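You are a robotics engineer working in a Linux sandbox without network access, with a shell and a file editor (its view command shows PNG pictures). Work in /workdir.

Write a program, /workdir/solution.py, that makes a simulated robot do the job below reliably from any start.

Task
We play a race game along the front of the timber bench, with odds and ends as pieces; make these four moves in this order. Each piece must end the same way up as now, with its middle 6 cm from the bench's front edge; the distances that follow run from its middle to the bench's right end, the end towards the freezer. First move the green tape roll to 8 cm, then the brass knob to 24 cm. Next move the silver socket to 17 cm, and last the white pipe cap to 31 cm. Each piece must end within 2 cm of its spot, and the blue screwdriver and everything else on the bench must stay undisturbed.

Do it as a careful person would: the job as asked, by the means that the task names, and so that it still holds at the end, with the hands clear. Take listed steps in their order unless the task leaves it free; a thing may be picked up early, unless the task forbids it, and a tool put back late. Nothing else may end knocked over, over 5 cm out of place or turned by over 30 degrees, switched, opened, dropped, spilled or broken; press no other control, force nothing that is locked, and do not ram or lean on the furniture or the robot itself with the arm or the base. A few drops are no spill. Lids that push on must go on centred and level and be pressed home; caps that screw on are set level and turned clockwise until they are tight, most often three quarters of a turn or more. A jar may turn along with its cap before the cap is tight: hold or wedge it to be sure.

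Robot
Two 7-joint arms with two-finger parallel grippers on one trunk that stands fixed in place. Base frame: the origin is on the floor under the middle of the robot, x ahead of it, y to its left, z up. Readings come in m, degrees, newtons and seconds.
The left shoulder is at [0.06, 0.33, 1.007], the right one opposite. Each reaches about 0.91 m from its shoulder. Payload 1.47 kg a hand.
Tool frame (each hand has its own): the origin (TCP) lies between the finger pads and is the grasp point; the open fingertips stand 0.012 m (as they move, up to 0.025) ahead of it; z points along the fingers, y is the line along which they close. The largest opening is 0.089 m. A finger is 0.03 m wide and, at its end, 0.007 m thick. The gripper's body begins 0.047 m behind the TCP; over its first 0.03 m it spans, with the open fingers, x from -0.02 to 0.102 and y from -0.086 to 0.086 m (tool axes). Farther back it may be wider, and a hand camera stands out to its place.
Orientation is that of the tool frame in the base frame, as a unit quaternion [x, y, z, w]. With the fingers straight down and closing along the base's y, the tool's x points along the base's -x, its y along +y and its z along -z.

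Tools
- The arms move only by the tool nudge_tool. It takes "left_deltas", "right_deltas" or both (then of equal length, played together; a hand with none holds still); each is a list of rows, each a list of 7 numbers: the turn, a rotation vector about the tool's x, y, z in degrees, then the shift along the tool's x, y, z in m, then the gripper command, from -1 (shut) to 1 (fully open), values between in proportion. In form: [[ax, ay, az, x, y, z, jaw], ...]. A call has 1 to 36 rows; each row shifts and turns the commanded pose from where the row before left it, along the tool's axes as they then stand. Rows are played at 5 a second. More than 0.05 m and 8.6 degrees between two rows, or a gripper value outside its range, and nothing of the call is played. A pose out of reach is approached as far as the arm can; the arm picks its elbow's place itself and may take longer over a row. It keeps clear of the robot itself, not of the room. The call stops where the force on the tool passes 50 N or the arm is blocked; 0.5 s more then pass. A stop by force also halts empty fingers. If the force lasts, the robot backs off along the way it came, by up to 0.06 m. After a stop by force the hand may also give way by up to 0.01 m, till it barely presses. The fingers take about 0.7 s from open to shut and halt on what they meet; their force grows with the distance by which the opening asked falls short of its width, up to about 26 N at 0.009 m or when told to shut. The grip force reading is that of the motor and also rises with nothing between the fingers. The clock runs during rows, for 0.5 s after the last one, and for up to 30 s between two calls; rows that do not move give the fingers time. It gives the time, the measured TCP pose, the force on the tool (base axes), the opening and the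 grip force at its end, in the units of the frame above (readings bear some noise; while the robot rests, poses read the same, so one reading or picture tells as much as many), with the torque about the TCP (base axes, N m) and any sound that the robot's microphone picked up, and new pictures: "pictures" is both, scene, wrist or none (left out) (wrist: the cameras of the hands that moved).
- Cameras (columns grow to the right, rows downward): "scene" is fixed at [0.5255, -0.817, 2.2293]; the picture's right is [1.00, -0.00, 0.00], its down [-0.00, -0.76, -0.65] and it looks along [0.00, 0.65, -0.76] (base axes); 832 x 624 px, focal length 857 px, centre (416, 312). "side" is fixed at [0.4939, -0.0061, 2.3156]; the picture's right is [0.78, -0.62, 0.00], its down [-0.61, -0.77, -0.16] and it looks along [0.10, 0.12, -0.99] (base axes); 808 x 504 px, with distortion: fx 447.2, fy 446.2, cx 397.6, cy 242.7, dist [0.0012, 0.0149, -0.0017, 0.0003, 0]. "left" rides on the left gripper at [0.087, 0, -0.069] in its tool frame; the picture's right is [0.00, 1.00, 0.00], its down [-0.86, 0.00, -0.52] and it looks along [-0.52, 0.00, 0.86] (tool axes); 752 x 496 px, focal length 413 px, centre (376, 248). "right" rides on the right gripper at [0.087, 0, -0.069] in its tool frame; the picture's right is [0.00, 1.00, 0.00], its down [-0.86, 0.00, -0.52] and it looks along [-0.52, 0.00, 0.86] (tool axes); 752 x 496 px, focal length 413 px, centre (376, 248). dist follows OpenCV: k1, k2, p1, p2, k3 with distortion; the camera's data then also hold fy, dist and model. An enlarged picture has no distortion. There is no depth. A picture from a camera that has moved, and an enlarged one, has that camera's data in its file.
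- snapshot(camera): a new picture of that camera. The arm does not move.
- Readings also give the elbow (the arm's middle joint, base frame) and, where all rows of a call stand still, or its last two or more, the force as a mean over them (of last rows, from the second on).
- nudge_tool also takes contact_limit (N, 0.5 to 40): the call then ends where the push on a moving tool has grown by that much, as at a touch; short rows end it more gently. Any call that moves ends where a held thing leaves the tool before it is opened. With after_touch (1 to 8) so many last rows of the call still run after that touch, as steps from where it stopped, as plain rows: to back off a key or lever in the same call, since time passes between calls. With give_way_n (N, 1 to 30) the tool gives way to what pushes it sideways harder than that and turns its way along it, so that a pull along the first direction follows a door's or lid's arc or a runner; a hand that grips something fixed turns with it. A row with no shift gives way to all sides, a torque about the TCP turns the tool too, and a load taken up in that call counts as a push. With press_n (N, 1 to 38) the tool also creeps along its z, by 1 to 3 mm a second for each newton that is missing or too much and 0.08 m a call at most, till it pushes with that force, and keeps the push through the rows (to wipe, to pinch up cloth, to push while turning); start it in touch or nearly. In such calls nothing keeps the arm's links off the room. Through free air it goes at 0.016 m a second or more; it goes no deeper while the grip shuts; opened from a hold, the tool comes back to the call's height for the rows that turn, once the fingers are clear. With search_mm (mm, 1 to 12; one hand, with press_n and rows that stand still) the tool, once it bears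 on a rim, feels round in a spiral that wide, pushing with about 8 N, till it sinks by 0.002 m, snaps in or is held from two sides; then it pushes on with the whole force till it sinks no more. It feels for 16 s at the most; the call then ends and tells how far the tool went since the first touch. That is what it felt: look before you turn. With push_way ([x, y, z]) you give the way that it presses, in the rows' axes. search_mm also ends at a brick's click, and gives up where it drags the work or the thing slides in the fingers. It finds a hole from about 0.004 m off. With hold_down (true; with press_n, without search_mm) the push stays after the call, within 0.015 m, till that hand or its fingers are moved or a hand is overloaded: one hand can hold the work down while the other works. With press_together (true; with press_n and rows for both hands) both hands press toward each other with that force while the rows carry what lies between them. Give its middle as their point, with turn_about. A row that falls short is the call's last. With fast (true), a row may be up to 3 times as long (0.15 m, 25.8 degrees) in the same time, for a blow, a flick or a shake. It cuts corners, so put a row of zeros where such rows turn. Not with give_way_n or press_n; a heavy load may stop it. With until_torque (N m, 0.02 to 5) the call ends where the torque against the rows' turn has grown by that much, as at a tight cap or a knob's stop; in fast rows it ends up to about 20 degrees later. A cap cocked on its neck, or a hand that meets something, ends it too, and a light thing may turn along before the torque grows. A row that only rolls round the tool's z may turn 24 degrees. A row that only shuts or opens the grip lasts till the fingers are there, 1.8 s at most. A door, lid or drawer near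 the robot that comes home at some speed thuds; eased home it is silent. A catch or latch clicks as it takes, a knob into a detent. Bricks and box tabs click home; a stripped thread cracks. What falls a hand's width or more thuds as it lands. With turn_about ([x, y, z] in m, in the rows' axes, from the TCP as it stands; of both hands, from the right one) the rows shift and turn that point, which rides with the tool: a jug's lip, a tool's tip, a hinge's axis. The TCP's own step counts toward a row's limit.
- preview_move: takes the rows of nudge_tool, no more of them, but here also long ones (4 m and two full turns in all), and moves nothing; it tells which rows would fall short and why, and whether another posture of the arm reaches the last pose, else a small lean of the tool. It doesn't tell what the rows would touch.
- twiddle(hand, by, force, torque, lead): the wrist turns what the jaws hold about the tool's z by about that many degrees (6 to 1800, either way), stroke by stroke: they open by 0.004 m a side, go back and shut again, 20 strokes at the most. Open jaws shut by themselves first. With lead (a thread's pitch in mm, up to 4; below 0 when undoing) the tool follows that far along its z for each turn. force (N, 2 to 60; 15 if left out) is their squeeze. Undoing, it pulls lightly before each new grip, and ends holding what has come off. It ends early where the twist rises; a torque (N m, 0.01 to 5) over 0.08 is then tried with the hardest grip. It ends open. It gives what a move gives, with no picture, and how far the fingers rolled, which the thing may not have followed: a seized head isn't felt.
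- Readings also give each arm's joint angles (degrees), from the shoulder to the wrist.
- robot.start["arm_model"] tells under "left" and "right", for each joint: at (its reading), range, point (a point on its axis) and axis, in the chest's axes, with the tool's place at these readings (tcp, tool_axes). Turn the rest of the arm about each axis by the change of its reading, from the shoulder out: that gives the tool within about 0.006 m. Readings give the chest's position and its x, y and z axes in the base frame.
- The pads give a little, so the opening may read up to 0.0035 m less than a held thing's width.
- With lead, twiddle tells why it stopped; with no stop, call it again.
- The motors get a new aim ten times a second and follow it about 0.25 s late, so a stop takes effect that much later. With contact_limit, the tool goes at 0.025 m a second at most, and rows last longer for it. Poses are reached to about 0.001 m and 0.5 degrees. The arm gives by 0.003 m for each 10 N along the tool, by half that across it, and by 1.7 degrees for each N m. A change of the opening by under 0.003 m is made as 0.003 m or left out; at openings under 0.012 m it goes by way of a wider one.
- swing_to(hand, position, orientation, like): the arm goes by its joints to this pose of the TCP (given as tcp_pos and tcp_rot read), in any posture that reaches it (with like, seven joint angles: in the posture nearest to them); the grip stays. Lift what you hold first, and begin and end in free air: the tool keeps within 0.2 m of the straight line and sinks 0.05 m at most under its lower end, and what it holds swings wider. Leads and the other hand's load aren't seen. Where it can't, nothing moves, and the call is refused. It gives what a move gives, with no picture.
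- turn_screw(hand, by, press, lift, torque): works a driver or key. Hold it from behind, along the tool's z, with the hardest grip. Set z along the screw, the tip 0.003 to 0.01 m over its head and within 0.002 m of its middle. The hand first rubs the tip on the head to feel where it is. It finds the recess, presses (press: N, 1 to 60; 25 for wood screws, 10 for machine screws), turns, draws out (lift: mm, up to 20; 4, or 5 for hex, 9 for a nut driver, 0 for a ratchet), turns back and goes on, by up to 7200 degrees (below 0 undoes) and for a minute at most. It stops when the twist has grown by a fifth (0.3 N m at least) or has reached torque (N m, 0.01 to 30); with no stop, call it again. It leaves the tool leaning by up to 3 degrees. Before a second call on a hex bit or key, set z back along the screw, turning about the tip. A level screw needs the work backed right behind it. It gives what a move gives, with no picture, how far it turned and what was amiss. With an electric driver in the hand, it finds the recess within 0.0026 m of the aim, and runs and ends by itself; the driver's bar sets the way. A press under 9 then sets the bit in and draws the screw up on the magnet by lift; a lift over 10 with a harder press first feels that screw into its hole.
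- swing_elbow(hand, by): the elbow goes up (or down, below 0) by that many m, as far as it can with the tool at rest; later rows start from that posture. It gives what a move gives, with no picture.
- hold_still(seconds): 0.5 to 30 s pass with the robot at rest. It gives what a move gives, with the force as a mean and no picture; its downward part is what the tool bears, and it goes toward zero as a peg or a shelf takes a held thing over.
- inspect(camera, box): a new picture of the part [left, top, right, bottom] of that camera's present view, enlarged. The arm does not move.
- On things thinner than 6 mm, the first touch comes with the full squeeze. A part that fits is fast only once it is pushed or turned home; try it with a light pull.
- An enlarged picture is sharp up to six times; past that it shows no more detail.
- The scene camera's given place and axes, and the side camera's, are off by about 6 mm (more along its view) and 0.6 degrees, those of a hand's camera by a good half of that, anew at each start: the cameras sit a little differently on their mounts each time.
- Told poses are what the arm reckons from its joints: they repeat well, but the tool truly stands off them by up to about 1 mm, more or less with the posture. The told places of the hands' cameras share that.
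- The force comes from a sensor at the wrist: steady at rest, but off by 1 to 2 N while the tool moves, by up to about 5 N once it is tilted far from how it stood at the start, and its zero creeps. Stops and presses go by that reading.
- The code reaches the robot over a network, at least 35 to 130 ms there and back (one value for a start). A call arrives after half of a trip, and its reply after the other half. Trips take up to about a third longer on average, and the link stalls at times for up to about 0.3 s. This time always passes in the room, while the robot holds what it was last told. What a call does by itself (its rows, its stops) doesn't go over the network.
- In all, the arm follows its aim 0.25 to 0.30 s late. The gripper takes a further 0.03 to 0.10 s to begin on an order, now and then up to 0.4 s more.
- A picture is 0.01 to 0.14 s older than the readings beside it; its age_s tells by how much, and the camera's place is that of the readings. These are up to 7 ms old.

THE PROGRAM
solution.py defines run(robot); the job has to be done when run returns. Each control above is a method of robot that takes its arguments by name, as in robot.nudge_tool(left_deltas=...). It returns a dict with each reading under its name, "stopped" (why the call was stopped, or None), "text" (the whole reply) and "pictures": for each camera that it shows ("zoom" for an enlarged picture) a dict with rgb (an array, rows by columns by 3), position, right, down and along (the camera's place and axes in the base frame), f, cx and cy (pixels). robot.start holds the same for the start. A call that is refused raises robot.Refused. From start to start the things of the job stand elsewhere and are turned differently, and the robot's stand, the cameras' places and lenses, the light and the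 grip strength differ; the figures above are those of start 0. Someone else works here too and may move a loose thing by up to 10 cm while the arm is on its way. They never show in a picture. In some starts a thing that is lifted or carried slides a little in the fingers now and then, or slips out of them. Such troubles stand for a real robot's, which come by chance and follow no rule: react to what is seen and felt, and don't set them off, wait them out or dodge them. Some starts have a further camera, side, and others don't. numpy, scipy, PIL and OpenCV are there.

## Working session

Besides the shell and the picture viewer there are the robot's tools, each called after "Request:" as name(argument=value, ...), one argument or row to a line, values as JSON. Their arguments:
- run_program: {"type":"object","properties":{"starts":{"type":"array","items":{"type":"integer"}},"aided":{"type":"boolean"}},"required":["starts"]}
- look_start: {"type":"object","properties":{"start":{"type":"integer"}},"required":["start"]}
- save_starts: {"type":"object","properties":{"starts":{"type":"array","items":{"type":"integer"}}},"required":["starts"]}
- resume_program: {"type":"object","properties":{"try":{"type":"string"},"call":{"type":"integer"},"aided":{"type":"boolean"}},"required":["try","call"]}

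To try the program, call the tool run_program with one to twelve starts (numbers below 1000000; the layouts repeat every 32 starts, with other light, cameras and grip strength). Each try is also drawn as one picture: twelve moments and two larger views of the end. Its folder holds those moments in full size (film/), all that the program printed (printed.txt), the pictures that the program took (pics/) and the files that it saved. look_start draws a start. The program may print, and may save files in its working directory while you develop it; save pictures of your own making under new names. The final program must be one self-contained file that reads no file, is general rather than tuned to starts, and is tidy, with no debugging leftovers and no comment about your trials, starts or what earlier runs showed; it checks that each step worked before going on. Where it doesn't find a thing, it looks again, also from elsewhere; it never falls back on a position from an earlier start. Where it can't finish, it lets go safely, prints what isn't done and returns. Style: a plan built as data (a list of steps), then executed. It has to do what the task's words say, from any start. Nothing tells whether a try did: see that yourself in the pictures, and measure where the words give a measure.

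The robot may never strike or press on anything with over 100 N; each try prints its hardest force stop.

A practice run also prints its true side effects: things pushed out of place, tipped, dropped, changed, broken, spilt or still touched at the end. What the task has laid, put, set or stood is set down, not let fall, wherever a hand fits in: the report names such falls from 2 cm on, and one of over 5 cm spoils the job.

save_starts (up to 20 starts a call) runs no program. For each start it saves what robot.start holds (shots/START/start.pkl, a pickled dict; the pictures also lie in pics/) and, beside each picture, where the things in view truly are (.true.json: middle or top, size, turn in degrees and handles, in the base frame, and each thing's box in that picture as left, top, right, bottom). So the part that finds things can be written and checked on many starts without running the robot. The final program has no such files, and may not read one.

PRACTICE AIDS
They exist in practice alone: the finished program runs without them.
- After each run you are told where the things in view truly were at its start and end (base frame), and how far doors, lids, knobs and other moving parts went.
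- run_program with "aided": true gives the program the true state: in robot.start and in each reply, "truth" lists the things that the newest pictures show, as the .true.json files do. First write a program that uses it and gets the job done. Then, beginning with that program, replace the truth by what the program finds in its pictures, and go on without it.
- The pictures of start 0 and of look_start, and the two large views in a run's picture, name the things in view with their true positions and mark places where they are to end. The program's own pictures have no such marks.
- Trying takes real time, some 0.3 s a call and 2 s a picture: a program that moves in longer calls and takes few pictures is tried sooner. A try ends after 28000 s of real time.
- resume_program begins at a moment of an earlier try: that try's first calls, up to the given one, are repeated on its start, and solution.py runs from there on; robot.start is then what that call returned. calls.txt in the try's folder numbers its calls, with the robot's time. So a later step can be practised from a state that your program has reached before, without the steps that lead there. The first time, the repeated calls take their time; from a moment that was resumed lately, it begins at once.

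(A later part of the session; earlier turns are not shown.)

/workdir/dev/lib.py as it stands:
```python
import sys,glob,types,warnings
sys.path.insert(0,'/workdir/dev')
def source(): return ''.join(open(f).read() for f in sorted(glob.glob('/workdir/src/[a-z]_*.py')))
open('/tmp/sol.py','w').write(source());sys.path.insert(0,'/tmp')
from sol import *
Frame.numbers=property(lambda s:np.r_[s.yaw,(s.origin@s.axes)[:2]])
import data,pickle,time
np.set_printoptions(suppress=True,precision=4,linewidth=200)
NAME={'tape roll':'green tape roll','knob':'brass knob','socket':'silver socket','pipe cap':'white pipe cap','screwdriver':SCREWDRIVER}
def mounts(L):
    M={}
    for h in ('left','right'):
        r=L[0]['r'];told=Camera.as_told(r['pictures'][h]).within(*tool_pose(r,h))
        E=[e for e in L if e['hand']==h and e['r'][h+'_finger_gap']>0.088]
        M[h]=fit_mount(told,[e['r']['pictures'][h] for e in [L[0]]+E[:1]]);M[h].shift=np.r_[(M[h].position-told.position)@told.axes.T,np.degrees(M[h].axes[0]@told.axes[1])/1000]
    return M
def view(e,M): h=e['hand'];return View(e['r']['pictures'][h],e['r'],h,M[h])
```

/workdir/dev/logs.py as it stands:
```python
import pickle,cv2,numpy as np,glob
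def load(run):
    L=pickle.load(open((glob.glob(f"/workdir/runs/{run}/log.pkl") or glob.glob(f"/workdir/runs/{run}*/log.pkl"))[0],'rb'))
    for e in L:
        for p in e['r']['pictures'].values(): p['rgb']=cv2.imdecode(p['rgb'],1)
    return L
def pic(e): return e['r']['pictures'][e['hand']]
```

```bash
cd /workdir; ls; wc -l src/*.py solution.py; cat dev/mk.sh; cat /tmp/t051.py
```

```text
dev
pics
runs
shots
solution.py
src
src_bak_ctx
start0
viz
  125 src/a_model.py
  273 src/b_see.py
  191 src/c_plan.py
  382 src/d_act.py
 1070 solution.py
 2041 total
#!/bin/bash
cd /workdir; if [ "$1" = final ]; then cat src/[a-z]_*.py > solution.py; else cat src/[a-z]_*.py dev/wrap.py > solution.py; fi; python -c "import solution" && wc -l solution.py; rm -rf __pycache__
import sys;sys.path.insert(0,'/workdir/dev')
from lib import *
import json,cv2
d='/workdir/runs/021_start1022/pics/'
def pic(n):
    j=json.load(open(d+n+'.json'));j['rgb']=cv2.imread(d+n+'.png')[...,::-1].copy();return j
p0=pic('000_right');print({k:v for k,v in p0.items() if k!='rgb'})
import logs
r0=logs.load('022_start1022')[0]['r'];told=Camera.as_told(p0).within(*tool_pose(r0,'right'));M=fit_mount(told,[p0,pic('004_right'),pic('006_right')])
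F=Frame(0,0.58,-0.39)
for n,gap in(('048_right',0.089),('051_right',0.046)):
    p=pic(n);c=Camera.as_told(p);A=c.axes.T@told.axes;o=c.position-A@told.position
    v=View(p,{'right_tcp_pos':o,'right_tcp_rot':Rotation.from_matrix(A).as_quat(),'right_finger_gap':gap},'right',M)
    cam=v.camera.within(F.origin,F.axes);col=v.colours(cam);P=PIECES['brass knob']
    print(n,'has_left',has_left(P,cam,col,np.array([0.06,0.24])),find_piece(P,cam,col),cam.pixels(corners([(0.045,0.075),(0.225,0.255),(0,0.027)])).round()[:,0])
```

```bash
cd /workdir; cat src/a_model.py src/b_see.py
```

```text
"""Moves four pieces along the front of the timber bench to their spots.

Places are in the bench's frame: u into the bench from its front edge, v to the left from its
right end, h up from its top. A hand's pose is (u, v, h, lean, yaw): the fingers lean into the
bench by `lean` degrees from straight down, and are turned by `yaw` degrees about the vertical.
"""
import itertools
from dataclasses import dataclass, replace
from functools import partial

import cv2
import numpy as np
from scipy import ndimage
from scipy.optimize import minimize
from scipy.spatial.transform import Rotation

# Where the pieces are to end, as (u, v), in the order of the moves.
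SPOTS = {"green tape roll": np.array([0.06, 0.08]), "brass knob": np.array([0.06, 0.24]),
         "silver socket": np.array([0.06, 0.17]), "white pipe cap": np.array([0.06, 0.31])}

# ------------------------------------------------------------------ the furniture and the things

BENCH_HEIGHT = 1.07
# Boxes are ((u from, to), (v from, to), (h from, to)).
SLAB = ((0.0, 0.56), (0.0, 1.6), (-0.103, 0.0))
SHELF = ((0.0, 0.56), (0.0, 1.6), (-0.69, -0.595))
CHEST = ((0.138, 0.45), (0.1205, 0.7795), (0.0, 0.45))
CHEST_FOOT = 0.154  # the drawers overhang it, so a low thing may lie partly under them
HANDLES = [((0.119, 0.14), (0.145, 0.755), (h - 0.007, h + 0.007))
           for h in (0.103, 0.193, 0.273, 0.333, 0.391)]
# What lies to the left of the chest is no part of the game and is kept clear of as a whole.
CLUTTER = [((0.02, 0.04), (0.79, 1.0), (0.0, 0.02)), ((0.08, 0.2), (0.83, 1.0), (0.0, 0.11))]


def patch(colour, weight, radius, height, start=0, end=180):
    """An arc round a piece's axis that shows a colour, in mm and degrees from the camera's side."""
    return [(colour, weight, radius / 1000, height / 1000, start, end)]


def rim(colour, weight, radius, height, start, end):
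    """An arc of a piece's outline: the colour lies just within it and not just beyond it."""
    return (patch(colour, weight, radius - 1.2, height, start, end)
            + patch(colour, -weight, radius + 1.2, height, start, end))


@dataclass(frozen=True)
class Piece:
    radius: float
    height: float
    pad_float: float  # the pads' lowest corner stays this far over the bench,
    setback: float  # and at least this far before the piece's middle
    grip_top: float  # the pads find straight sides up to this height
    least_match: float  # a picture has to match its looks this well
    looks: list


PIECES = {
    "green tape roll": Piece(0.040, 0.019, 0.002, 0.004, 0.019, 0.30, (
        rim("green", 2, 39.7, 0, 0, 90) + rim("green", 2, 39.7, 19, 90, 180)
        + patch("green", 1, 32, 19))),
    "brass knob": Piece(0.016, 0.027, 0.0007, -0.001, 0.008, 0.48, (
        rim("brass", 2, 15.8, 2.3, 0, 90) + rim("brass", 1, 15.8, 8.5, 90, 120)
        + rim("brass", 1, 10, 27, 90, 180) + patch("brass", 1, 11, 12, 0, 90))),
    "silver socket": Piece(0.017, 0.030, 0.002, 0.004, 0.028, 0.75, (
        patch("groove", 4, 17, 7.2, 0, 75) + patch("groove", -2, 17, 11, 0, 70)
        + patch("groove", -1, 17, 3.5, 0, 70) + patch("grey", 2, 6, 30)
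        + patch("grey", 1, 14, 30) + patch("grey", -1, 17, 26.5, 0, 80)
        + patch("grey", -1, 20, 0, 0, 80))),
    "white pipe cap": Piece(0.016, 0.022, 0.002, 0.004, 0.022, 0.60, (
        rim("white", 2, 15.7, 1.3, 0, 90) + rim("white", 1, 15.7, 12, 85, 95)
        + rim("white", 2, 15.7, 22, 90, 180) + patch("white", 2, 15.7, 12, 0, 70)
        + patch("groove", -2, 15.7, 8, 0, 70))),
}
SCREWDRIVER = "blue screwdriver"
SCREWDRIVER_AXIS_HEIGHT = 0.015
SCREWDRIVER_LEAST_MATCH = 0.75
# Pairs of lines beside its axis: colour, weight, then from, to and aside in mm from the handle's middle.
SCREWDRIVER_LOOKS = [("blue", 2, -42, 10, 11), ("blue", -2, -42, 10, 16.5), ("blue", 1, 25, 48, 8),
                     ("blue", -1, 28, 48, 14.5), ("blue", 1, -49, -46, 2), ("blue", -1, -58, -55, 2),
                     ("blue", -1, 57, 62, 7), ("grey", 3, 62, 148, 0.7), ("grey", -1.5, 66, 148, 6)]


class Frame:
    """The bench's frame: its corner lies at (u, v) of the base frame turned by yaw."""

    def __init__(self, yaw, u, v):
        self.yaw = yaw
        self.axes = Rotation.from_euler("z", yaw).as_matrix()
        self.origin = self.axes @ [u, v, BENCH_HEIGHT]

    def to_base(self, points):
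        return np.asarray(points) @ self.axes.T + self.origin

    def from_base(self, points):
        return (np.asarray(points) - self.origin) @ self.axes

    def changed(self, turn, corner):
        """The frame that is turned by this angle and has its corner at this point of the present one."""
        u, v, _ = self.to_base(corner) @ Rotation.from_euler("z", self.yaw + turn).as_matrix()
        return Frame(self.yaw + turn, u, v)


# ------------------------------------------------------------------ the hand

FULL_GAP = 0.089
PAD_WIDTH = 0.030


def tip_length(gap):
    """How far the fingertips stand ahead of the TCP; they swing on links as they shut."""
    return np.sqrt(0.055 ** 2 - (gap / 2 - 0.009) ** 2) - 0.030


def finger_boxes(gap):
    """The pads, their backs and their links, in the tool frame."""
    side, tip = gap / 2, tip_length(gap)
    one = [((-0.015, 0.015), (side, side + 0.0075), (tip - 0.041, tip)),
           ((-0.010, 0.010), (side + 0.007, side + 0.014), (tip - 0.045, tip - 0.014)),
           ((-0.013, 0.013), (side, side + 0.028), (tip - 0.060, tip - 0.046)),
           ((-0.010, 0.010), (side + 0.020, 0.066 + 0.45 * side), (-0.10, tip - 0.062))]
    return one + [(x, (-y[1], -y[0]), z) for x, y, z in one]


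def corners(box):
    return np.array(list(itertools.product(*box)), float)


# ------------------------------------------------------------------ seeing

def ramp(values, low, high):
    return np.clip((values - low) / (high - low), 0, 1)


def grid(*axes):
    return np.stack(np.meshgrid(*axes, indexing="ij"), -1).reshape(-1, len(axes))


def best_fit(score, start, step, reach, rounds=3):
    """The best point and its score: a grid of `reach` steps round `start`, then finer grids."""
    best, step = np.array(start, float), np.array(step, float)
    for _ in range(rounds + 1):
        tried = best + grid(*[np.arange(-n, n + 1) for n in reach]) * step
        scores = np.concatenate([score(part) for part in np.array_split(tried, len(tried) // 3000 + 1)])
        best, step, reach = tried[scores.argmax()], step / 2.5, np.minimum(reach, 2)
    return best, scores.max()


class Camera:
    """A pinhole camera; its axes are the picture's right, its down and its view."""

    def __init__(self, picture, position, axes):
        self.picture, self.position, self.axes = picture, position, axes

    @classmethod
    def as_told(cls, picture):
        axes = np.array([picture["right"], picture["down"], picture["along"]])
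        return cls(picture, np.array(picture["position"]), axes)

    def within(self, origin, axes):
        """The same camera, given in a frame that has this origin and these axes."""
        return Camera(self.picture, (self.position - origin) @ axes, self.axes @ axes)

    def pixels(self, points):
        seen = (points - self.position) @ self.axes.T
        centre = [self.picture["cx"] - 0.5, self.picture["cy"] - 0.5]
        return seen[..., :2] / np.maximum(seen[..., 2:], 1e-3) * self.picture["f"] + centre

    def paint(self, canvas, points, value, scale=1):
        outline = (np.clip(self.pixels(points), -8000, 8000) + 0.5) * scale - 0.5
        cv2.fillConvexPoly(canvas, cv2.convexHull((outline * 8).astype(np.int32)), value, shift=3)


def read(image, pixels):
    """An image's values at these pixels; NaN outside it."""
    flat = pixels.reshape(-1, pixels.shape[-2], 2).astype(np.float32)
    values = cv2.remap(image, flat, None, cv2.INTER_LINEAR, borderValue=(np.nan,) * 4)
    return values.reshape(pixels.shape[:-1] + image.shape[2:])


def tones(picture, blur=1.0):
    """Log colours, so that exposure and colour cast drop out of every difference."""
    return cv2.GaussianBlur(np.log(picture["rgb"].astype(np.float32) + 10), (0, 0), blur)


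def tool_pose(readings, hand):
    return (np.array(readings[hand + "_tcp_pos"]),
            Rotation.from_quat(readings[hand + "_tcp_rot"]).as_matrix())


# Straight stretches of an open finger's outline, in mm of the tool frame, and which way is out.
FINGER_OUTLINE = [((15, 52.5, 10), (15, 52.5, -3), (0, 1, 0)),
                  ((15, 53.5, -8), (15, 53.5, -20), (0, 1, 0)),
                  ((15, 48, 11.4), (15, 51, 11.4), (0, 0, 1)),
                  ((12, 45, 11.6), (-11, 45, 11.6), (0, 0, 1)),
                  ((-14.6, 45, 7), (-14.6, 45, -22), (-1, 0, 0))]


def fit_mount(told, pictures):
    """Where a hand's camera truly sits on the tool, from the open fingers' outline in its pictures."""
    starts, ends, outs = np.array(FINGER_OUTLINE).transpose(1, 0, 2) / 1000
    points = np.linspace(starts, ends, 10, axis=1)
    points, outs = np.vstack([points, points * [1, -1, 1]]), np.vstack([outs, outs * [1, -1, 1]])
    line = told.pixels(points)
    normals = (line[:, -1] - line[:, 0])[:, ::-1] * [1, -1]
    facing = ((told.pixels(points[:, 0] + outs) - line[:, 0]) * normals).sum(1)
    normals = (normals * (np.sign(facing) / np.linalg.norm(normals, axis=1))[:, None]).repeat(10, 0)
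    points = points.reshape(-1, 3)
    error = np.zeros(4)  # a shift along the camera's axes and a roll about its view
    for blur, step, reach in ((2.5, 0.001, (8, 8, 15, 0)), (1.0, 0.0004, (3, 3, 4, 5))):
        light = np.max([tones(picture, blur).mean(2) for picture in pictures], 0)

        def contrast(errors):
            rolls = Rotation.from_rotvec(errors[:, 3:] * told.axes[2]).as_matrix()
            line = told.pixels((points - told.position - (errors[:, :3] @ told.axes)[:, None]) @ rolls + told.position)
            across = read(light, line + 1.5 * blur * normals) - read(light, line - 1.5 * blur * normals)
            return np.nan_to_num(np.tanh(across / 0.6)).mean(1)

        error, _ = best_fit(contrast, error, (step, step, step, 0.004), reach, rounds=2)
    roll = Rotation.from_rotvec(error[3] * told.axes[2])
    return Camera(told.picture, told.position + error[:3] @ told.axes, roll.apply(told.axes))


def guess_bench(pictures):
    """The bench's frame to a few cm: where its shape best covers the wood, dark and light parts."""
    boxes = [(1, SHELF), (1, SLAB), (2, CHEST)] + [(3, handle) for handle in HANDLES]
    points = np.array([corners(box) for _, box in boxes])
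    # Rows: background, timber, chest, handle. Columns: the picture shows wood, dark, light.
    agreement = np.array([[0, 0, 0], [1, -0.5, -1.5], [-2, 1, -0.7], [-2, -1, 2]])
    shown = []
    for picture in pictures:
        red, green, blue = cv2.resize(tones(picture, 2), None, fx=0.25, fy=0.25).transpose(2, 0, 1)
        warm, light = red - blue, (red + green + blue) / 3
        warm, light = warm - np.percentile(warm, 20), light - np.percentile(light, 90)
        wood = (warm > 0.35) & (np.abs(red - 2 * green + blue) < 0.6) & (light > -1.4)
        shown.append((Camera.as_told(picture), np.where(wood, 0, np.where(light < -0.85, 1, 2))))

    def cover(numbers):
        placed, total = Frame(*numbers).to_base(points), 0
        for camera, kinds in shown:
            canvas = np.zeros(kinds.shape, np.uint8)
            for (label, _), box in zip(boxes, placed):
                camera.paint(canvas, box, label, 0.25)
            total += agreement[canvas, kinds].sum()
        return total

    rough = grid(np.radians(np.arange(-90, 91, 15)), np.arange(0.35, 0.81, 0.075), np.arange(-0.9, 0.11, 0.2))
    fits = []
    for numbers in sorted(rough, key=cover, reverse=True)[:4]:
        for size in (1, 0.3):
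            simplex = np.vstack([numbers, numbers + size * np.diag([0.1, 0.04, 0.08])])
            numbers = minimize(lambda x: -cover(x), numbers, method="Nelder-Mead",
                               options={"initial_simplex": simplex, "xatol": 2e-3, "fatol": 20}).x
        fits.append(numbers)
    return Frame(*max(fits, key=cover))


class View:
    """A picture from a hand's camera, with the camera's true place and the fingers masked out."""

    def __init__(self, picture, readings, hand, mount):
        origin, axes = tool_pose(readings, hand)
        self.camera = Camera(picture, origin + axes @ mount.position, mount.axes @ axes.T)
        self.tones = tones(picture)
        fingers = np.zeros(self.tones.shape[:2], np.uint8)
        for box in finger_boxes(readings[hand + "_finger_gap"]):
            mount.paint(fingers, corners(box), 1)
        self.tones[cv2.dilate(fingers, np.ones((9, 9), np.uint8)) > 0] = np.nan

    def edges(self):
        """How plainly each pixel lies on an edge, with the doubled angle of the way across it."""
        down, right = np.gradient(self.tones, axis=(0, 1))
        field = np.dstack([(right ** 2 - down ** 2).sum(2), 2 * (right * down).sum(2)])
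        strength = np.linalg.norm(field, axis=2, keepdims=True)
        return field / (strength + 0.05 ** 2)

    def colours(self, camera):
        """How plainly each pixel shows each colour, judged against the bench's top."""
        red, green, blue = self.tones.transpose(2, 0, 1)
        shades = np.dstack([red - green, green - blue, (red + green + blue) / 3])
        top = read(shades, camera.pixels(grid(np.arange(0.01, 0.13, 0.005), np.arange(0.01, 0.8, 0.005), [0])))
        reddish, yellowish, light = (shades - np.nanmedian(top, 0)).transpose(2, 0, 1)
        filled = np.nan_to_num(light)
        thin_dark = cv2.morphologyEx(filled, cv2.MORPH_BLACKHAT, np.ones((17, 17), np.uint8)) + 0 * light
        blueness = ramp(-yellowish, 0.55, 0.75)
        grey = ramp(-yellowish, 0.1, 0.25) * (1 - blueness)
        return {"green": ramp(-reddish, 0.25, 0.65), "blue": blueness, "grey": grey,
                "brass": ramp(yellowish, 0.1, 0.35) * (1 - ramp(-reddish, 0.15, 0.3)),
                "white": grey * ramp(light, -0.5, -0.1), "groove": ramp(thin_dark, 0.2, 0.7)}


# Straight edges of the furniture that run along the bench, and those that fix its right end.
EDGES_ALONG = [((0.003, 0.02, 0), (0.003, 0.8, 0)), ((0, 0.02, -0.003), (0, 0.8, -0.003)),
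               ((0, 0.02, -0.017), (0, 0.8, -0.017)), ((0, 0.1, -0.103), (0, 0.8, -0.103)),
               ((CHEST_FOOT, 0.13, 0), (CHEST_FOOT, 0.77, 0))]
EDGES_ACROSS = [((0.01, 0.0025, 0), (0.3, 0.0025, 0)), ((0, 0.003, -0.005), (0, 0.003, -0.1)),
                *[((CHEST_FOOT, v, 0.003), (CHEST_FOOT, v, 0.09)) for v in CHEST[1]]]


def fit_bench(frame, view):
    """The bench's frame from its edges, and how plainly both its front and its end showed (0 to 1)."""
    camera, field = view.camera.within(frame.origin, frame.axes), view.edges()
    pivot = camera.position * [0, 1, 0]

    def moved(points, changes):
        turns = Rotation.from_euler("z", changes[:, :1]).as_matrix()
        return (points - pivot) @ turns.transpose(0, 2, 1) + pivot + (changes[:, None, [1, 2, 0]] * [1, 1, 0])

    def match(edges, changes):
        total, count = 0, 0
        for start, end in edges:
            line = camera.pixels(moved(np.linspace(start, end, 60), changes))
            way = np.gradient(line, axis=1)
            angle = 2 * np.arctan2(way[..., 1], way[..., 0])
            found = read(field, line)
            agreement = -found[..., 0] * np.cos(angle) - found[..., 1] * np.sin(angle)
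            total, count = total + np.nansum(agreement, 1), count + np.isfinite(agreement).sum(1)
        return total / (count + 30)

    change, _ = best_fit(lambda c: match(EDGES_ALONG, c), np.zeros(3), (0.005, 0.0012, 0), (10, 35, 0), rounds=1)
    change, end = best_fit(lambda c: match(EDGES_ACROSS, c), change, (0, 0, 0.001), (0, 0, 150))
    change, front = best_fit(lambda c: match(EDGES_ALONG, c), change, (0.002, 0.0006, 0), (3, 3, 0))
    return frame.changed(change[0], moved(np.zeros((1, 3)), change[None])[0, 0]), min(front, end)


def straighten_bench(frame, views):
    """The frame laid along the front edge as these views see it, each of them right before itself."""
    edge = []
    for view in views:
        own, _ = fit_bench(frame, view)
        edge.append(frame.from_base(own.to_base(own.from_base(view.camera.position) * [0, 1, 0])))
    u, v, _ = np.transpose(edge)
    slope, offset = np.polyfit(v, u, 1)
    return frame.changed(-slope, (offset, 0, 0))


def weigh(colours, terms):
    """How well terms (colour, weight, pixels) match: 1 at best, and less if much is out of view."""
    total, most, shown = 0, 0, []
    for colour, weight, pixels in terms:
        values = read(colours[colour], pixels)
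        count = np.isfinite(values).sum(-1)
        total = total + weight * np.nansum(values, -1) / np.maximum(count, 1)
        most += max(weight, 0)
        shown.append(count / pixels.shape[-2])
    return total / most * ramp(np.mean(shown, 0), 0.4, 0.8)


def match_piece(piece, camera, colours, places):
    """How well each of these places (u, v) looks like the piece standing there."""
    toward = np.arctan2(*(camera.position[:2] - places).T[::-1])[:, None]
    terms = []
    for colour, weight, radius, height, start, end in piece.looks:
        half = np.radians(start + (end - start) * (np.arange(7) + 0.5) / 7)
        angles = toward + np.r_[-half, half]
        points = np.stack([places[:, :1] + radius * np.cos(angles),
                           places[:, 1:] + radius * np.sin(angles), np.full(angles.shape, height)], -1)
        terms.append((colour, weight, camera.pixels(points)))
    u, v = places.T
    off_chest = (u < CHEST[0][0] - 0.007) | (v < CHEST[1][0] - piece.radius)
    return weigh(colours, terms) * (off_chest & (v > 0) & (v < CLUTTER[1][1][0]))


def find_piece(piece, camera, colours):
    """The place (u, v) near the front edge that looks most like the piece, and how well it matches."""
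    match = partial(match_piece, piece, camera, colours)
    start, _ = best_fit(match, (0.086, camera.position[1]), (0.002, 0.002), (43, 140), rounds=0)
    return best_fit(match, start, (0.001, 0.001), (3, 3), rounds=2)


def has_left(piece, camera, colours, place):
    """Whether a piece's place is in full view and shows nothing like it."""
    box = [(along - 0.015, along + 0.015) for along in place] + [(0, piece.height)]
    in_view = np.isfinite(read(colours["grey"], camera.pixels(corners(box)))).all()
    _, match = best_fit(partial(match_piece, piece, camera, colours), place, (0.002, 0.002), (3, 3), rounds=0)
    return in_view and match < 0.6 * piece.least_match


def find_screwdriver(camera, colours):
    """The handle's middle (u, v) with the angle that the shaft points to, and how well they match."""
    def match(poses):
        middle = np.c_[poses[:, :2], np.full(len(poses), SCREWDRIVER_AXIS_HEIGHT)]
        way = np.c_[np.cos(poses[:, 2]), np.sin(poses[:, 2]), np.zeros(len(poses))]
        across = np.cross(way, middle - camera.position)
        across /= np.linalg.norm(across, axis=1, keepdims=True)
        terms = []
        for colour, weight, start, end, aside in SCREWDRIVER_LOOKS:
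            offsets = grid(np.linspace(start, end, 6), (-aside, aside)) / 1000
            terms.append((colour, weight, camera.pixels(middle[:, None] + offsets @ np.stack([way, across], 1))))
        return weigh(colours, terms)

    strip = grid(np.arange(-0.01, 0.14, 0.003), np.arange(0, 0.85, 0.003), [SCREWDRIVER_AXIS_HEIGHT])
    blue = strip[read(colours["blue"], camera.pixels(strip)) > 0.5]
    if len(blue) < 200:
        return None, 0.0
    pose, score = best_fit(match, (*np.median(blue[:, :2], 0), 0), (0.003, 0.003, np.radians(2)), (4, 4, 90))
    # Seen from aside or from low down, other things can pass for its shaft.
    square_on = camera.position[2] > 0.14 and abs(camera.position[1] - pose[1]) < 0.13
    return pose, score if square_on else score - 0.18
```

```bash
cd /workdir; cat src/c_plan.py
```

```text
# ------------------------------------------------------------------ planning

SHOULDERS = {"left": (0.06, 0.33, 1.007), "right": (0.06, -0.33, 1.007)}
LEANS = np.arange(15, 51, 5)
YAWS = np.array([-60, -50, -40, -30, -22, -15, -10, -5, 0, 5, 10, 15, 22, 30, 40, 50, 60])
PLACE_DOUBT = 0.003  # a piece may stand this much deeper than it was seen
HOVER = 0.045  # drawn back by this height, the fingers clear everything in the game
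LIFTS = np.array([0, 0.012, 0.023, 0.034, 0.045])


def tool_axes(poses):
    lean, yaw = np.radians(poses[..., 3]), np.radians(poses[..., 4])
    cl, sl, cy, sy = np.cos(lean), np.sin(lean), np.cos(yaw), np.sin(yaw)
    rows = [(-cl * cy, -sy, sl * cy), (-cl * sy, cy, sl * sy), (-sl, 0 * sl, -cl)]
    return np.stack([np.stack(row, -1) for row in rows], -2)


def raised(poses, height):
    return poses + np.array([0, 0, height, 0, 0])


def drawn_back(poses, height):
    """The poses pulled back along the fingers till they are this much higher."""
    fingers = tool_axes(poses)[..., 2]
    return np.concatenate([poses[..., :3] + fingers * height / fingers[..., 2:], poses[..., 3:]], -1)


def hand_points(gap):
    """Points all over the fingers, the gripper's body and its camera, in the tool frame."""
    def skin(box, step):
        points = grid(*[np.linspace(low, high, int(np.ceil((high - low) / step)) + 1) for low, high in box])
        return points[box_distance(points, box) > -1e-6]

    body = [((-0.024, 0.028), (-0.05, 0.05), (-0.10, -0.048)),
            ((-0.038, 0.038), (-0.045, 0.045), (-0.20, -0.11)),
            ((-0.058, -0.03), (-0.025, 0.025), (-0.124, -0.082))]
    camera = [(x, y, z) for y in (-0.016, 0, 0.016)
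              for x, z in ((0.098, -0.066), (0.112, -0.088), (0.074, -0.078), (0.086, -0.072), (0.05, -0.108))]
    steps = (0.008, 0.011, 0.015, 0.025) * 2
    return np.vstack([*map(skin, finger_boxes(gap), steps), *[skin(box, 0.022) for box in body], camera])


def box_distance(points, box):
    low, high = np.array(box).T
    beyond = np.maximum(low - points, points - high)
    return np.linalg.norm(np.maximum(beyond, 0), axis=-1) + np.minimum(beyond.max(-1), 0)


@dataclass(frozen=True)
class Lump:
    """Something that lies on the bench: all within `radius` of a line, up to `height`."""
    start: np.ndarray
    end: np.ndarray
    radius: float
    height: float

    def distance(self, points, margin=0.0):
        line, offset = self.end - self.start, points[..., :2] - self.start
        share = np.clip(offset @ line / max(line @ line, 1e-9), 0, 1)
        side = np.linalg.norm(offset - share[..., None] * line, axis=-1) - self.radius - margin
        top = points[..., 2] - self.height
        return np.hypot(np.maximum(side, 0), np.maximum(top, 0)) + np.minimum(np.maximum(side, top), 0)


def lumps_of(name, place):
    if name in PIECES:
        return [Lump(place, place, PIECES[name].radius, PIECES[name].height)]
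    middle, way = place[:2], np.array([np.cos(place[2]), np.sin(place[2])])
    return [Lump(middle - 0.038 * way, middle + 0.04 * way, 0.016, 0.03),
            Lump(middle + 0.05 * way, middle + 0.149 * way, 0.003, 0.019)]


def room_for(piece, places, lumps):
    """The gap between the piece, stood at each of these places (u, v), and the nearest lump."""
    points = np.insert(places, 2, 0, axis=-1)
    return np.min([lump.distance(points, piece.radius) for lump in lumps], 0)


def clearance(poses, gap, lumps):
    """The least distance from the hand in each pose to the furniture and the lumps."""
    shape = hand_points(gap)
    points = (shape @ np.swapaxes(tool_axes(poses), -1, -2) + poses[..., None, :3]).astype(np.float32)
    distances = [box_distance(points, box).min(-1) for box in (CHEST, *HANDLES[:2], *CLUTTER)]
    distances.append(box_distance(points[..., shape[:, 2] < -0.045, :], SLAB).min(-1))
    return np.min(distances + [lump.distance(points).min(-1) for lump in lumps], 0)


def strain(hand, frame, poses):
    """A cost that grows as the arm nears its full stretch or the end of its last joint."""
    shoulder = np.einsum("...i,...ij->...j", frame.from_base(SHOULDERS[hand]) - poses[..., :3], tool_axes(poses))
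    x, y, z = np.moveaxis(shoulder, -1, 0)
    stretch = np.hypot(np.hypot(x, y) - 0.076, z + 0.247)
    twist = np.degrees(np.arctan2(y if hand == "left" else -y, x))
    cost = (np.maximum(stretch - 0.59, 0) / 0.02) ** 2 + (np.maximum(14 - twist, 0) / 10) ** 2
    return np.where((stretch > 0.643) | (twist < -25), np.inf, cost)


def open_gap(piece):
    return min(2 * piece.radius + 0.012, FULL_GAP)


def holding_pose(piece, u, v, lean, yaw, setback):
    """The pose that holds a piece standing at (u, v), with the pads' lowest corner `setback` before it."""
    u, v = u - setback * np.cos(np.radians(yaw)), v - setback * np.sin(np.radians(yaw))
    poses = np.stack(np.broadcast_arrays(u, v, piece.pad_float, lean, yaw), -1)
    poses[..., :3] -= tool_axes(poses) @ [PAD_WIDTH / 2, 0, tip_length(2 * piece.radius)]
    return poses


@dataclass(frozen=True)
class Grip:
    """One way to take a piece at `start` and to set it down at `end`."""
    cost: float
    hand: str
    piece: Piece
    start: np.ndarray
    end: np.ndarray
    setback: float
    pick: np.ndarray
    drop: np.ndarray


def best_grip(piece, start, end, lumps, effort):
    """The grip with the most room and the least effort(hand, poses); its cost is inf if none fits."""
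    leans = np.radians(LEANS)
    # Close to the chest the fingers have to stay short, and so meet the piece higher up.
    depth = start[0] if start[1] + piece.radius > CHEST[1][0] - 0.01 else 0
    setbacks = np.maximum(depth + PAD_WIDTH * np.cos(leans) - (CHEST[0][0] - 0.004), piece.setback)
    contact_low = piece.pad_float + (setbacks + PLACE_DOUBT) * np.tan(leans)
    lean_cost = ((LEANS - 25) / 15) ** 2 + (np.maximum(contact_low + 0.003 - piece.grip_top, 0) / 0.001) ** 2
    poses, costs = [], []
    for place in (start, end):
        held = holding_pose(piece, *place, LEANS[:, None], YAWS, setbacks[:, None])
        way = np.stack([drawn_back(held, height) for height in (0, 0.012, 0.026, HOVER)])
        room = clearance(way, open_gap(piece), lumps).min(0)
        tight = np.where(room < 0.0015, np.inf, (np.maximum(0.012 - room, 0) / 0.004) ** 2)
        poses.append(held)
        costs.append({hand: tight + (YAWS / 60) ** 2 + effort(hand, way).max(0) for hand in SHOULDERS})
    grips = []
    for hand, lean in itertools.product(SHOULDERS, range(len(LEANS))):
        pick, drop = costs[0][hand][lean], costs[1][hand][lean]
        grips.append(Grip(pick.min() + drop.min() + lean_cost[lean], hand, piece, start, end, setbacks[lean],
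                          poses[0][lean, pick.argmin()], poses[1][lean, drop.argmin()]))
    return min(grips, key=lambda grip: grip.cost)


def carry_path(grip, lumps):
    """Poses that carry the piece low over the bench: round other things, and over them only at need."""
    piece, count = grip.piece, int(abs(grip.end[1] - grip.start[1]) / 0.01) + 2
    depths = np.arange(0.02, 0.121, 0.005)
    v, u, lift = np.meshgrid(np.linspace(grip.start[1], grip.end[1], count), depths, LIFTS, indexing="ij")
    yaws = np.linspace(grip.pick[4], grip.drop[4], count)[:, None, None]
    poses = holding_pose(piece, u, v, grip.pick[3], yaws, grip.setback)
    poses[..., 2] += lift
    room = np.stack([clearance(row, 2 * piece.radius, lumps) for row in poses])
    # A piece that lies partly under the drawers has to slide out before it is lifted.
    sliding_out = (lift == 0) & (u < grip.start[0] + 0.003)
    room = np.where(sliding_out, room, np.minimum(room, CHEST[0][0] - piece.radius - u))
    above = np.zeros(u.shape, bool)
    for lump in lumps:
        room = np.minimum(room, lump.distance(np.stack([u, v, lift], -1), piece.radius))
        above |= lump.distance(np.stack([u, v, 0 * lift], -1), piece.radius) < 0.002
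    cost = np.where(lift > 0, 0.6 * lift, 0.1) + 0.01 * (np.maximum(0.014 - room, 0) / 0.004) ** 3 + 0.25 * above
    cost += 20 * np.maximum(0.06 - u, 0) ** 2  # what slips near the edge may fall off it

    steps = np.linalg.norm(grid((-0.01, 0, 0.01), (-0.005, 0, 0.005), (-0.011, 0, 0.011)), axis=1).reshape(3, 3, 3)
    cell, last = (0, np.abs(depths - grip.start[0]).argmin(), 0), (count - 1, np.abs(depths - grip.end[0]).argmin(), 1)
    to_go = np.full(u.shape, 1e6)
    to_go[last] = 0
    for _ in range(2 * count + 60):
        to_go = np.minimum(to_go, cost + ndimage.grey_erosion(to_go, structure=-steps, mode="constant", cval=1e6))
    to_go, steps[1, 1, 1] = np.pad(to_go, 1, constant_values=1e6), 1e6
    path = []
    while cell != last:
        around = to_go[tuple(slice(index, index + 3) for index in cell)] + steps
        cell = tuple(np.add(cell, np.unravel_index(around.argmin(), around.shape)) - 1)
        path.append(poses[cell])
    path[-1] = raised(grip.drop, LIFTS[1])
    return path


def viewpoint(v, stand_off, effort):
    """The hand and pose that best look down on the front strip at v."""
    lean, yaw = grid((10, 15, 20, 25, 30), YAWS[np.abs(YAWS) <= 40]).T
    turn = np.radians(yaw)
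    poses = np.c_[0.06 - stand_off * np.cos(turn), v - stand_off * np.sin(turn), np.full(len(yaw), 0.15), lean, yaw]
    costs = {hand: effort(hand, poses) + (yaw / 25) ** 2 + ((lean - 10) / 10) ** 2 for hand in SHOULDERS}
    hand = min(costs, key=lambda hand: costs[hand].min())
    return hand, poses[costs[hand].argmin()]
```

```bash
cd /workdir; cat src/d_act.py
```

```text
# ------------------------------------------------------------------ acting

class Stuck(Exception):
    """A step can't be done."""


class Arm:
    """One arm with its gripper and its camera."""

    def __init__(self, robot, hand):
        self.robot, self.hand, self.readings = robot, hand, robot.start
        self.gap = FULL_GAP
        self.holding = None  # the grip, while the fingers are round a piece
        self.open_pictures = [robot.start["pictures"][hand]]
        self.told_mount = Camera.as_told(self.open_pictures[0]).within(*tool_pose(robot.start, hand))
        self.mount = fit_mount(self.told_mount, self.open_pictures)

    def pose(self, frame):
        position, axes = tool_pose(self.readings, self.hand)
        axes = frame.axes.T @ axes
        angles = np.arctan2(-axes[2, 0], -axes[2, 2]), np.arctan2(-axes[0, 1], axes[1, 1])
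        return np.r_[frame.from_base(position), np.degrees(angles)]

    def last_joint(self):
        return self.readings[self.hand + "_joint angles"][-1]

    def miss(self, frame, pose):
        """How far the hand is from a pose, in m; a degree counts as a millimetre."""
        return np.linalg.norm((self.pose(frame) - pose) * [1, 1, 1, 0.001, 0.001])

    def play(self, rows, **options):
        """Plays rows of turn and shift with the present opening; tells whether they ran to their end."""
        jaw = float(np.clip(2 * self.gap / FULL_GAP - 1, -1, 1))
        rows = [[*map(float, row), jaw] for row in rows]
        for first in range(0, len(rows), 36):
            self.readings = self.robot.nudge_tool(**{self.hand + "_deltas": rows[first:first + 36]}, **options)
            if self.readings["stopped"]:
                return False
        return True

    def go(self, frame, path, step, **options):
        """Moves straight from pose to pose, by `step` m a row at most, and comes to rest."""
        position, axes = tool_pose(self.readings, self.hand)
        rows = []
        for pose in path:
            shift = frame.to_base(pose[:3]) - position
            turn = Rotation.from_matrix(axes.T @ frame.axes @ tool_axes(pose)).as_rotvec(degrees=True)
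            count = int(max(np.linalg.norm(shift) / step, np.linalg.norm(turn) / 7)) + 1
            for _ in range(count):
                rows.append([*turn / count, *shift @ axes / count])
                axes = axes @ Rotation.from_rotvec(turn / count, degrees=True).as_matrix()
            position = position + shift
        return self.play(rows + [np.zeros(6)], **options)

    def travel(self, frame, pose):
        """Goes to a pose in free air; all but short ways lead high along the bench's edge."""
        path = [pose]
        if self.miss(frame, pose) > 0.02:
            path = [np.r_[min(u, 0.03), v, max(h, 0.1), lean, yaw]
                    for u, v, h, lean, yaw in (self.pose(frame), pose)] + path
        return self.go(frame, path, 0.035)

    def set_gap(self, gap):
        self.gap = gap
        self.play([np.zeros(6)])

    def grips(self):
        return abs(self.readings[self.hand + "_finger_gap"] - 2 * self.holding.piece.radius) < 0.0045

    def set_down(self, frame):
        pose = self.pose(frame)
        self.go(frame, [raised(pose, self.holding.drop[2] - 0.0005 - pose[2])], 0.003, contact_limit=7)

    def let_go(self, frame):
        """Opens round what the hand holds and draws back from it."""
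        self.set_gap(open_gap(self.holding.piece))
        self.holding = None
        self.go(frame, [drawn_back(self.pose(frame), HOVER)], 0.01)

    def picture(self):
        picture = self.robot.snapshot(camera=self.hand)["pictures"][self.hand]
        if self.gap == FULL_GAP and len(self.open_pictures) < 4:
            self.open_pictures.append(picture)
            self.mount = fit_mount(self.told_mount, self.open_pictures)
        return View(picture, self.readings, self.hand, self.mount)


@dataclass(frozen=True)
class Sighting:
    place: np.ndarray
    doubt: float  # about how far off the place may be
    match: float

    def outdoes(self, older):
        """Whether this shows the same place more sharply, or a new place that can be believed."""
        apart = np.linalg.norm((self.place - older.place)[:2])
        if apart < 3 * (self.doubt + older.doubt):
            return self.doubt < 1.3 * older.doubt
        return apart < 0.12 or self.match > older.match


class Job:
    """The steps of the plan, and what has been seen so far."""

    CLOSE_ENOUGH = 0.008
    STRAYED = 0.013
    ROOMY = 0.025  # a gap that a finger fits into with ease
    ATTEMPTS = 14

    def __init__(self, robot):
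        self.arms = {hand: Arm(robot, hand) for hand in SHOULDERS}
        self.frame = guess_bench([robot.start["pictures"][name] for name in ("scene", "left", "right")])
        self.seen = {}
        self.turns = []  # the pieces whose turn has come, in their order
        self.placed = set()
        self.awkward = []  # (hand, pose) where an arm fell short or was stopped

    # --- getting about

    def effort(self, hand, poses):
        cost = strain(hand, self.frame, poses)
        for awkward_hand, pose in self.awkward:
            if awkward_hand == hand:
                cost = cost + 8 * np.exp(-(((poses - pose) / [0.05, 0.05, 0.08, 6, 12]) ** 2).sum(-1))
        return cost

    def rest_pose(self, arm, lean=10, outward=40):
        """A pose before the arm's own shoulder, clear of the bench and of the other arm's work."""
        side = 1 if arm.hand == "left" else -1
        yaw = outward * side - np.degrees(self.frame.yaw)
        return np.r_[self.frame.from_base([0.30, 0.36 * side, 1.25]), lean, yaw]

    def park(self, arm):
        if arm.miss(self.frame, self.rest_pose(arm)) > 0.03:
            arm.travel(self.frame, self.rest_pose(arm))

    def bring(self, hand, pose, gap):
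        """Takes a hand to a pose, with the other one out of its way; tells whether it got there."""
        arm = self.arms[hand]
        self.park(self.arms["left" if hand == "right" else "right"])
        arm.gap = gap
        if arm.travel(self.frame, pose) and arm.miss(self.frame, pose) < 0.006:
            return True
        self.awkward.append((hand, pose))
        return False

    # --- looking

    def view_of(self, v, stand_off=0.06, favourite=None):
        hand, pose = viewpoint(v, stand_off, lambda hand, poses: self.effort(hand, poses) - 8 * (hand == favourite))
        self.bring(hand, pose, FULL_GAP)
        return self.arms[hand].picture()

    def take_in(self, view):
        """Notes what a view shows better than before or elsewhere, and forgets what has left its place."""
        camera = view.camera.within(self.frame.origin, self.frame.axes)
        colours = view.colours(camera)
        for name, piece in PIECES.items():
            if name in self.seen and has_left(piece, camera, colours, self.seen[name].place):
                del self.seen[name]
        finds = {name: find_piece(piece, camera, colours) for name, piece in PIECES.items()}
        finds[SCREWDRIVER] = find_screwdriver(camera, colours)
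        claimed = []  # one thing can pass for another, so a place goes to its best match
        for name, (place, match) in sorted(finds.items(), key=lambda find: -find[1][1]):
            if match < (PIECES[name].least_match if name in PIECES else SCREWDRIVER_LEAST_MATCH):
                continue
            if any(lump.distance(np.r_[place[:2], 0]) < 0.008 for lump in claimed):
                continue
            claimed += lumps_of(name, place)
            sight = camera.position - [*place[:2], 0.015]
            sighting = Sighting(place, 0.004 * (sight @ sight) / sight[2] / match, match)
            if name not in self.seen or sighting.outdoes(self.seen[name]):
                self.seen[name] = sighting

    def missing(self):
        return [name for name in (*PIECES, SCREWDRIVER) if name not in self.seen]

    def search(self, near):
        """Looks from one place after another, the nearest to v = near first, till nothing is missing."""
        lookouts = sorted([near, 0.08, 0.2, 0.32, 0.44, 0.56, 0.68, 0.76], key=lambda v: abs(v - near))
        for stand_off, v in itertools.product((0.05, 0.11), lookouts):
            if not self.missing():
                return
            self.take_in(self.view_of(v, stand_off))
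        if self.missing():
            raise Stuck("can't find the " + " or the ".join(self.missing()) + " standing on the bench")

    def look_for(self, name, view):
        """Finds a piece afresh: in this view, or else by searching."""
        last = self.seen.pop(name)
        self.take_in(view)
        self.search(last.place[1])
        return self.seen[name].place

    def lumps(self, *without):
        return [lump for name, sighting in self.seen.items() if name not in without
                for lump in lumps_of(name, sighting.place)]

    # --- handling

    def grip_for(self, name, end, start=None, without=()):
        start = self.seen[name].place if start is None else start
        piece, lumps = PIECES[name], self.lumps(name, *without)
        grip = best_grip(piece, start, end, lumps, self.effort)
        return grip if room_for(piece, end, lumps) > 0.003 else replace(grip, cost=np.inf)

    def free_places(self, name, near, reserved=()):
        """A few roomy places for a piece, the nearest to v = near first."""
        places = grid((0.05, 0.09), np.arange(0.06, 0.75, 0.03))
        room = room_for(PIECES[name], places, [*self.lumps(name), *reserved])
        return sorted(places[room > self.ROOMY + 0.003], key=lambda place: abs(place[1] - near))[:8]

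    def due(self):
        """The earliest piece that is off its spot; one that has been seen on it gets more leeway."""
        for name in self.turns:
            leeway = self.STRAYED if name in self.placed else self.CLOSE_ENOUGH
            if np.linalg.norm(self.seen[name].place - SPOTS[name]) > leeway:
                self.placed.discard(name)
                return name
            self.placed.add(name)
        return None

    def stop_overs(self, name):
        """Trips (cost, piece, grip) that take a piece to where it can be taken afresh."""
        for stop in self.free_places(name, (self.seen[name].place[1] + SPOTS[name][1]) / 2):
            grip = self.grip_for(name, stop)
            yield 10 + grip.cost + self.grip_for(name, SPOTS[name], start=stop).cost, name, grip

    def clearings(self, name):
        """Trips that set aside a later piece which crowds this one or its spot."""
        ends = lumps_of(name, self.seen[name].place) + lumps_of(name, SPOTS[name])
        crowd = [other for other in list(SPOTS)[self.turns.index(name) + 1:]
                 if room_for(PIECES[other], self.seen[other].place, ends) < self.ROOMY]
        cost_after = min(self.grip_for(name, SPOTS[name], without=crowd).cost, 1000)
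        reserved = [lump for other, spot in SPOTS.items() for lump in lumps_of(other, spot)]
        for other in crowd:
            for place in self.free_places(other, self.seen[other].place[1], reserved):
                grip = self.grip_for(other, place)
                yield 25 + grip.cost + cost_after, other, grip

    def next_trip(self, name):
        """The piece and grip that bring a move on: straight there, by a stop-over, or making room first."""
        direct = self.grip_for(name, SPOTS[name])
        trips = [(direct.cost, name, direct)]
        if direct.cost > 25:
            trips += [*self.stop_overs(name), *self.clearings(name)]
        cost, moved, grip = min(trips, key=lambda trip: trip[0])
        if cost == np.inf:
            raise Stuck(f"the hand has no room to take the {name} or to set it down")
        return moved, grip

    def hover(self, grip):
        return self.bring(grip.hand, drawn_back(grip.pick, HOVER), open_gap(grip.piece))

    def take(self, grip):
        """From over a piece, goes down round it and shuts; tells whether the fingers have it."""
        arm = self.arms[grip.hand]
        arm.holding = grip
        if not arm.go(self.frame, [grip.pick], 0.005, contact_limit=5):
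            arm.go(self.frame, [drawn_back(arm.pose(self.frame), 0.001)], 0.005)
        if arm.miss(self.frame, grip.pick) < 0.007:
            arm.set_gap(2 * grip.piece.radius - 0.012)
            if arm.grips():
                return True
        self.awkward.append((grip.hand, grip.pick))
        return False

    def carry(self, name, grip):
        """Carries the held piece to the grip's end and stands it there, unless it slips out on the way."""
        arm, path = self.arms[grip.hand], carry_path(grip, self.lumps(name))
        arm.go(self.frame, path, 0.015)
        if arm.grips():
            if arm.miss(self.frame, path[-1]) > 0.007:
                self.awkward.append((grip.hand, grip.drop))
            arm.set_down(self.frame)
        self.seen[name] = Sighting(arm.pose(self.frame)[:2], np.inf, 0)

    def attempt(self, due):
        """Goes over the next piece to move, and moves it if things still lie where they were seen."""
        name, grip = self.next_trip(due)
        if not self.hover(grip):
            return
        place = self.look_for(name, self.arms[grip.hand].picture())
        if np.linalg.norm(place - grip.start) > 0.008 or self.due() != due:
            return
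        grip = self.grip_for(name, grip.end)
        if grip.cost == np.inf or not self.hover(grip):
            return
        arm = self.arms[grip.hand]
        if self.take(grip):
            self.carry(name, grip)
        arm.let_go(self.frame)
        self.look_for(name, arm.picture())

    def settle(self):
        """Works on the earliest piece that is off its spot, till none is."""
        for _ in range(self.ATTEMPTS):
            if not self.due():
                return
            self.attempt(self.due())
        if self.due():
            raise Stuck(f"the {self.due()} won't stay on its spot")

    # --- the steps

    def unwind_wrists(self):
        """Rolls a hand the long way round if its last joint would run out on the way to the pieces."""
        for arm in self.arms.values():
            if arm.last_joint() > 0:
                arm.go(self.frame, [self.rest_pose(arm, 0, outward) for outward in (-40, -180, -320)], 0.035)
            if arm.last_joint() > 0:
                raise Stuck(f"the {arm.hand} wrist won't turn")

    def survey(self):
        """Fixes the bench's front edge and right end, and finds the things of the game."""
        for v, stand_off in ((0.2, 0.12), (0.08, 0.14), (0.33, 0.16)):
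            first = self.view_of(v, stand_off)
            frame, plainness = fit_bench(self.frame, first)
            if plainness > 0.3:
                break
        else:
            raise Stuck("can't make out the bench's edges")
        self.frame = frame
        views = [self.view_of(v) for v in (0.16, 0.4, 0.64)]
        self.frame = straighten_bench(self.frame, [first, *views])
        for view in views:
            self.take_in(view)
        self.search(0.4)

    def move(self, name):
        """Brings a piece to its spot, and sees it stand there."""
        self.turns.append(name)
        midway = (self.seen[name].place[1] + SPOTS[name][1]) / 2
        self.take_in(self.view_of(midway, favourite=self.grip_for(name, SPOTS[name]).hand))
        self.search(midway)
        self.settle()

    def check(self):
        """Looks at all the pieces once more, and puts back any that has left its spot."""
        for _ in range(3):
            for name in SPOTS:
                del self.seen[name]
            self.search(np.mean([v for _, v in SPOTS.values()]))
            if not self.due():
                return
            self.settle()
        raise Stuck("the pieces keep leaving their spots")

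    def clear_hands(self):
        for arm in self.arms.values():
            if arm.holding:
                arm.set_down(self.frame)
                arm.let_go(self.frame)
        for arm in sorted(self.arms.values(), key=lambda arm: -arm.pose(self.frame)[0]):
            self.park(arm)


PLAN = [
    ("get the wrists ready", Job.unwind_wrists, ()),
    ("find the bench and the pieces", Job.survey, ()),
    *[(f"move the {name} to {100 * v:.0f} cm", Job.move, (name,)) for name, (_, v) in SPOTS.items()],
    ("check that every piece stands on its spot", Job.check, ()),
]


def run(robot):
    job = Job(robot)
    for number, (words, step, arguments) in enumerate(PLAN):
        try:
            step(job, *arguments)
        except (Stuck, robot.Refused) as reason:
            print(f"Could not {words}: {reason}")
            print("Not done: " + "; ".join(words for words, _, _ in PLAN[number:]))
            break
    else:
        print("All four pieces stand on their spots.")
    try:
        job.clear_hands()
    except robot.Refused as reason:
        print(f"Could not take the hands clear: {reason}")
```

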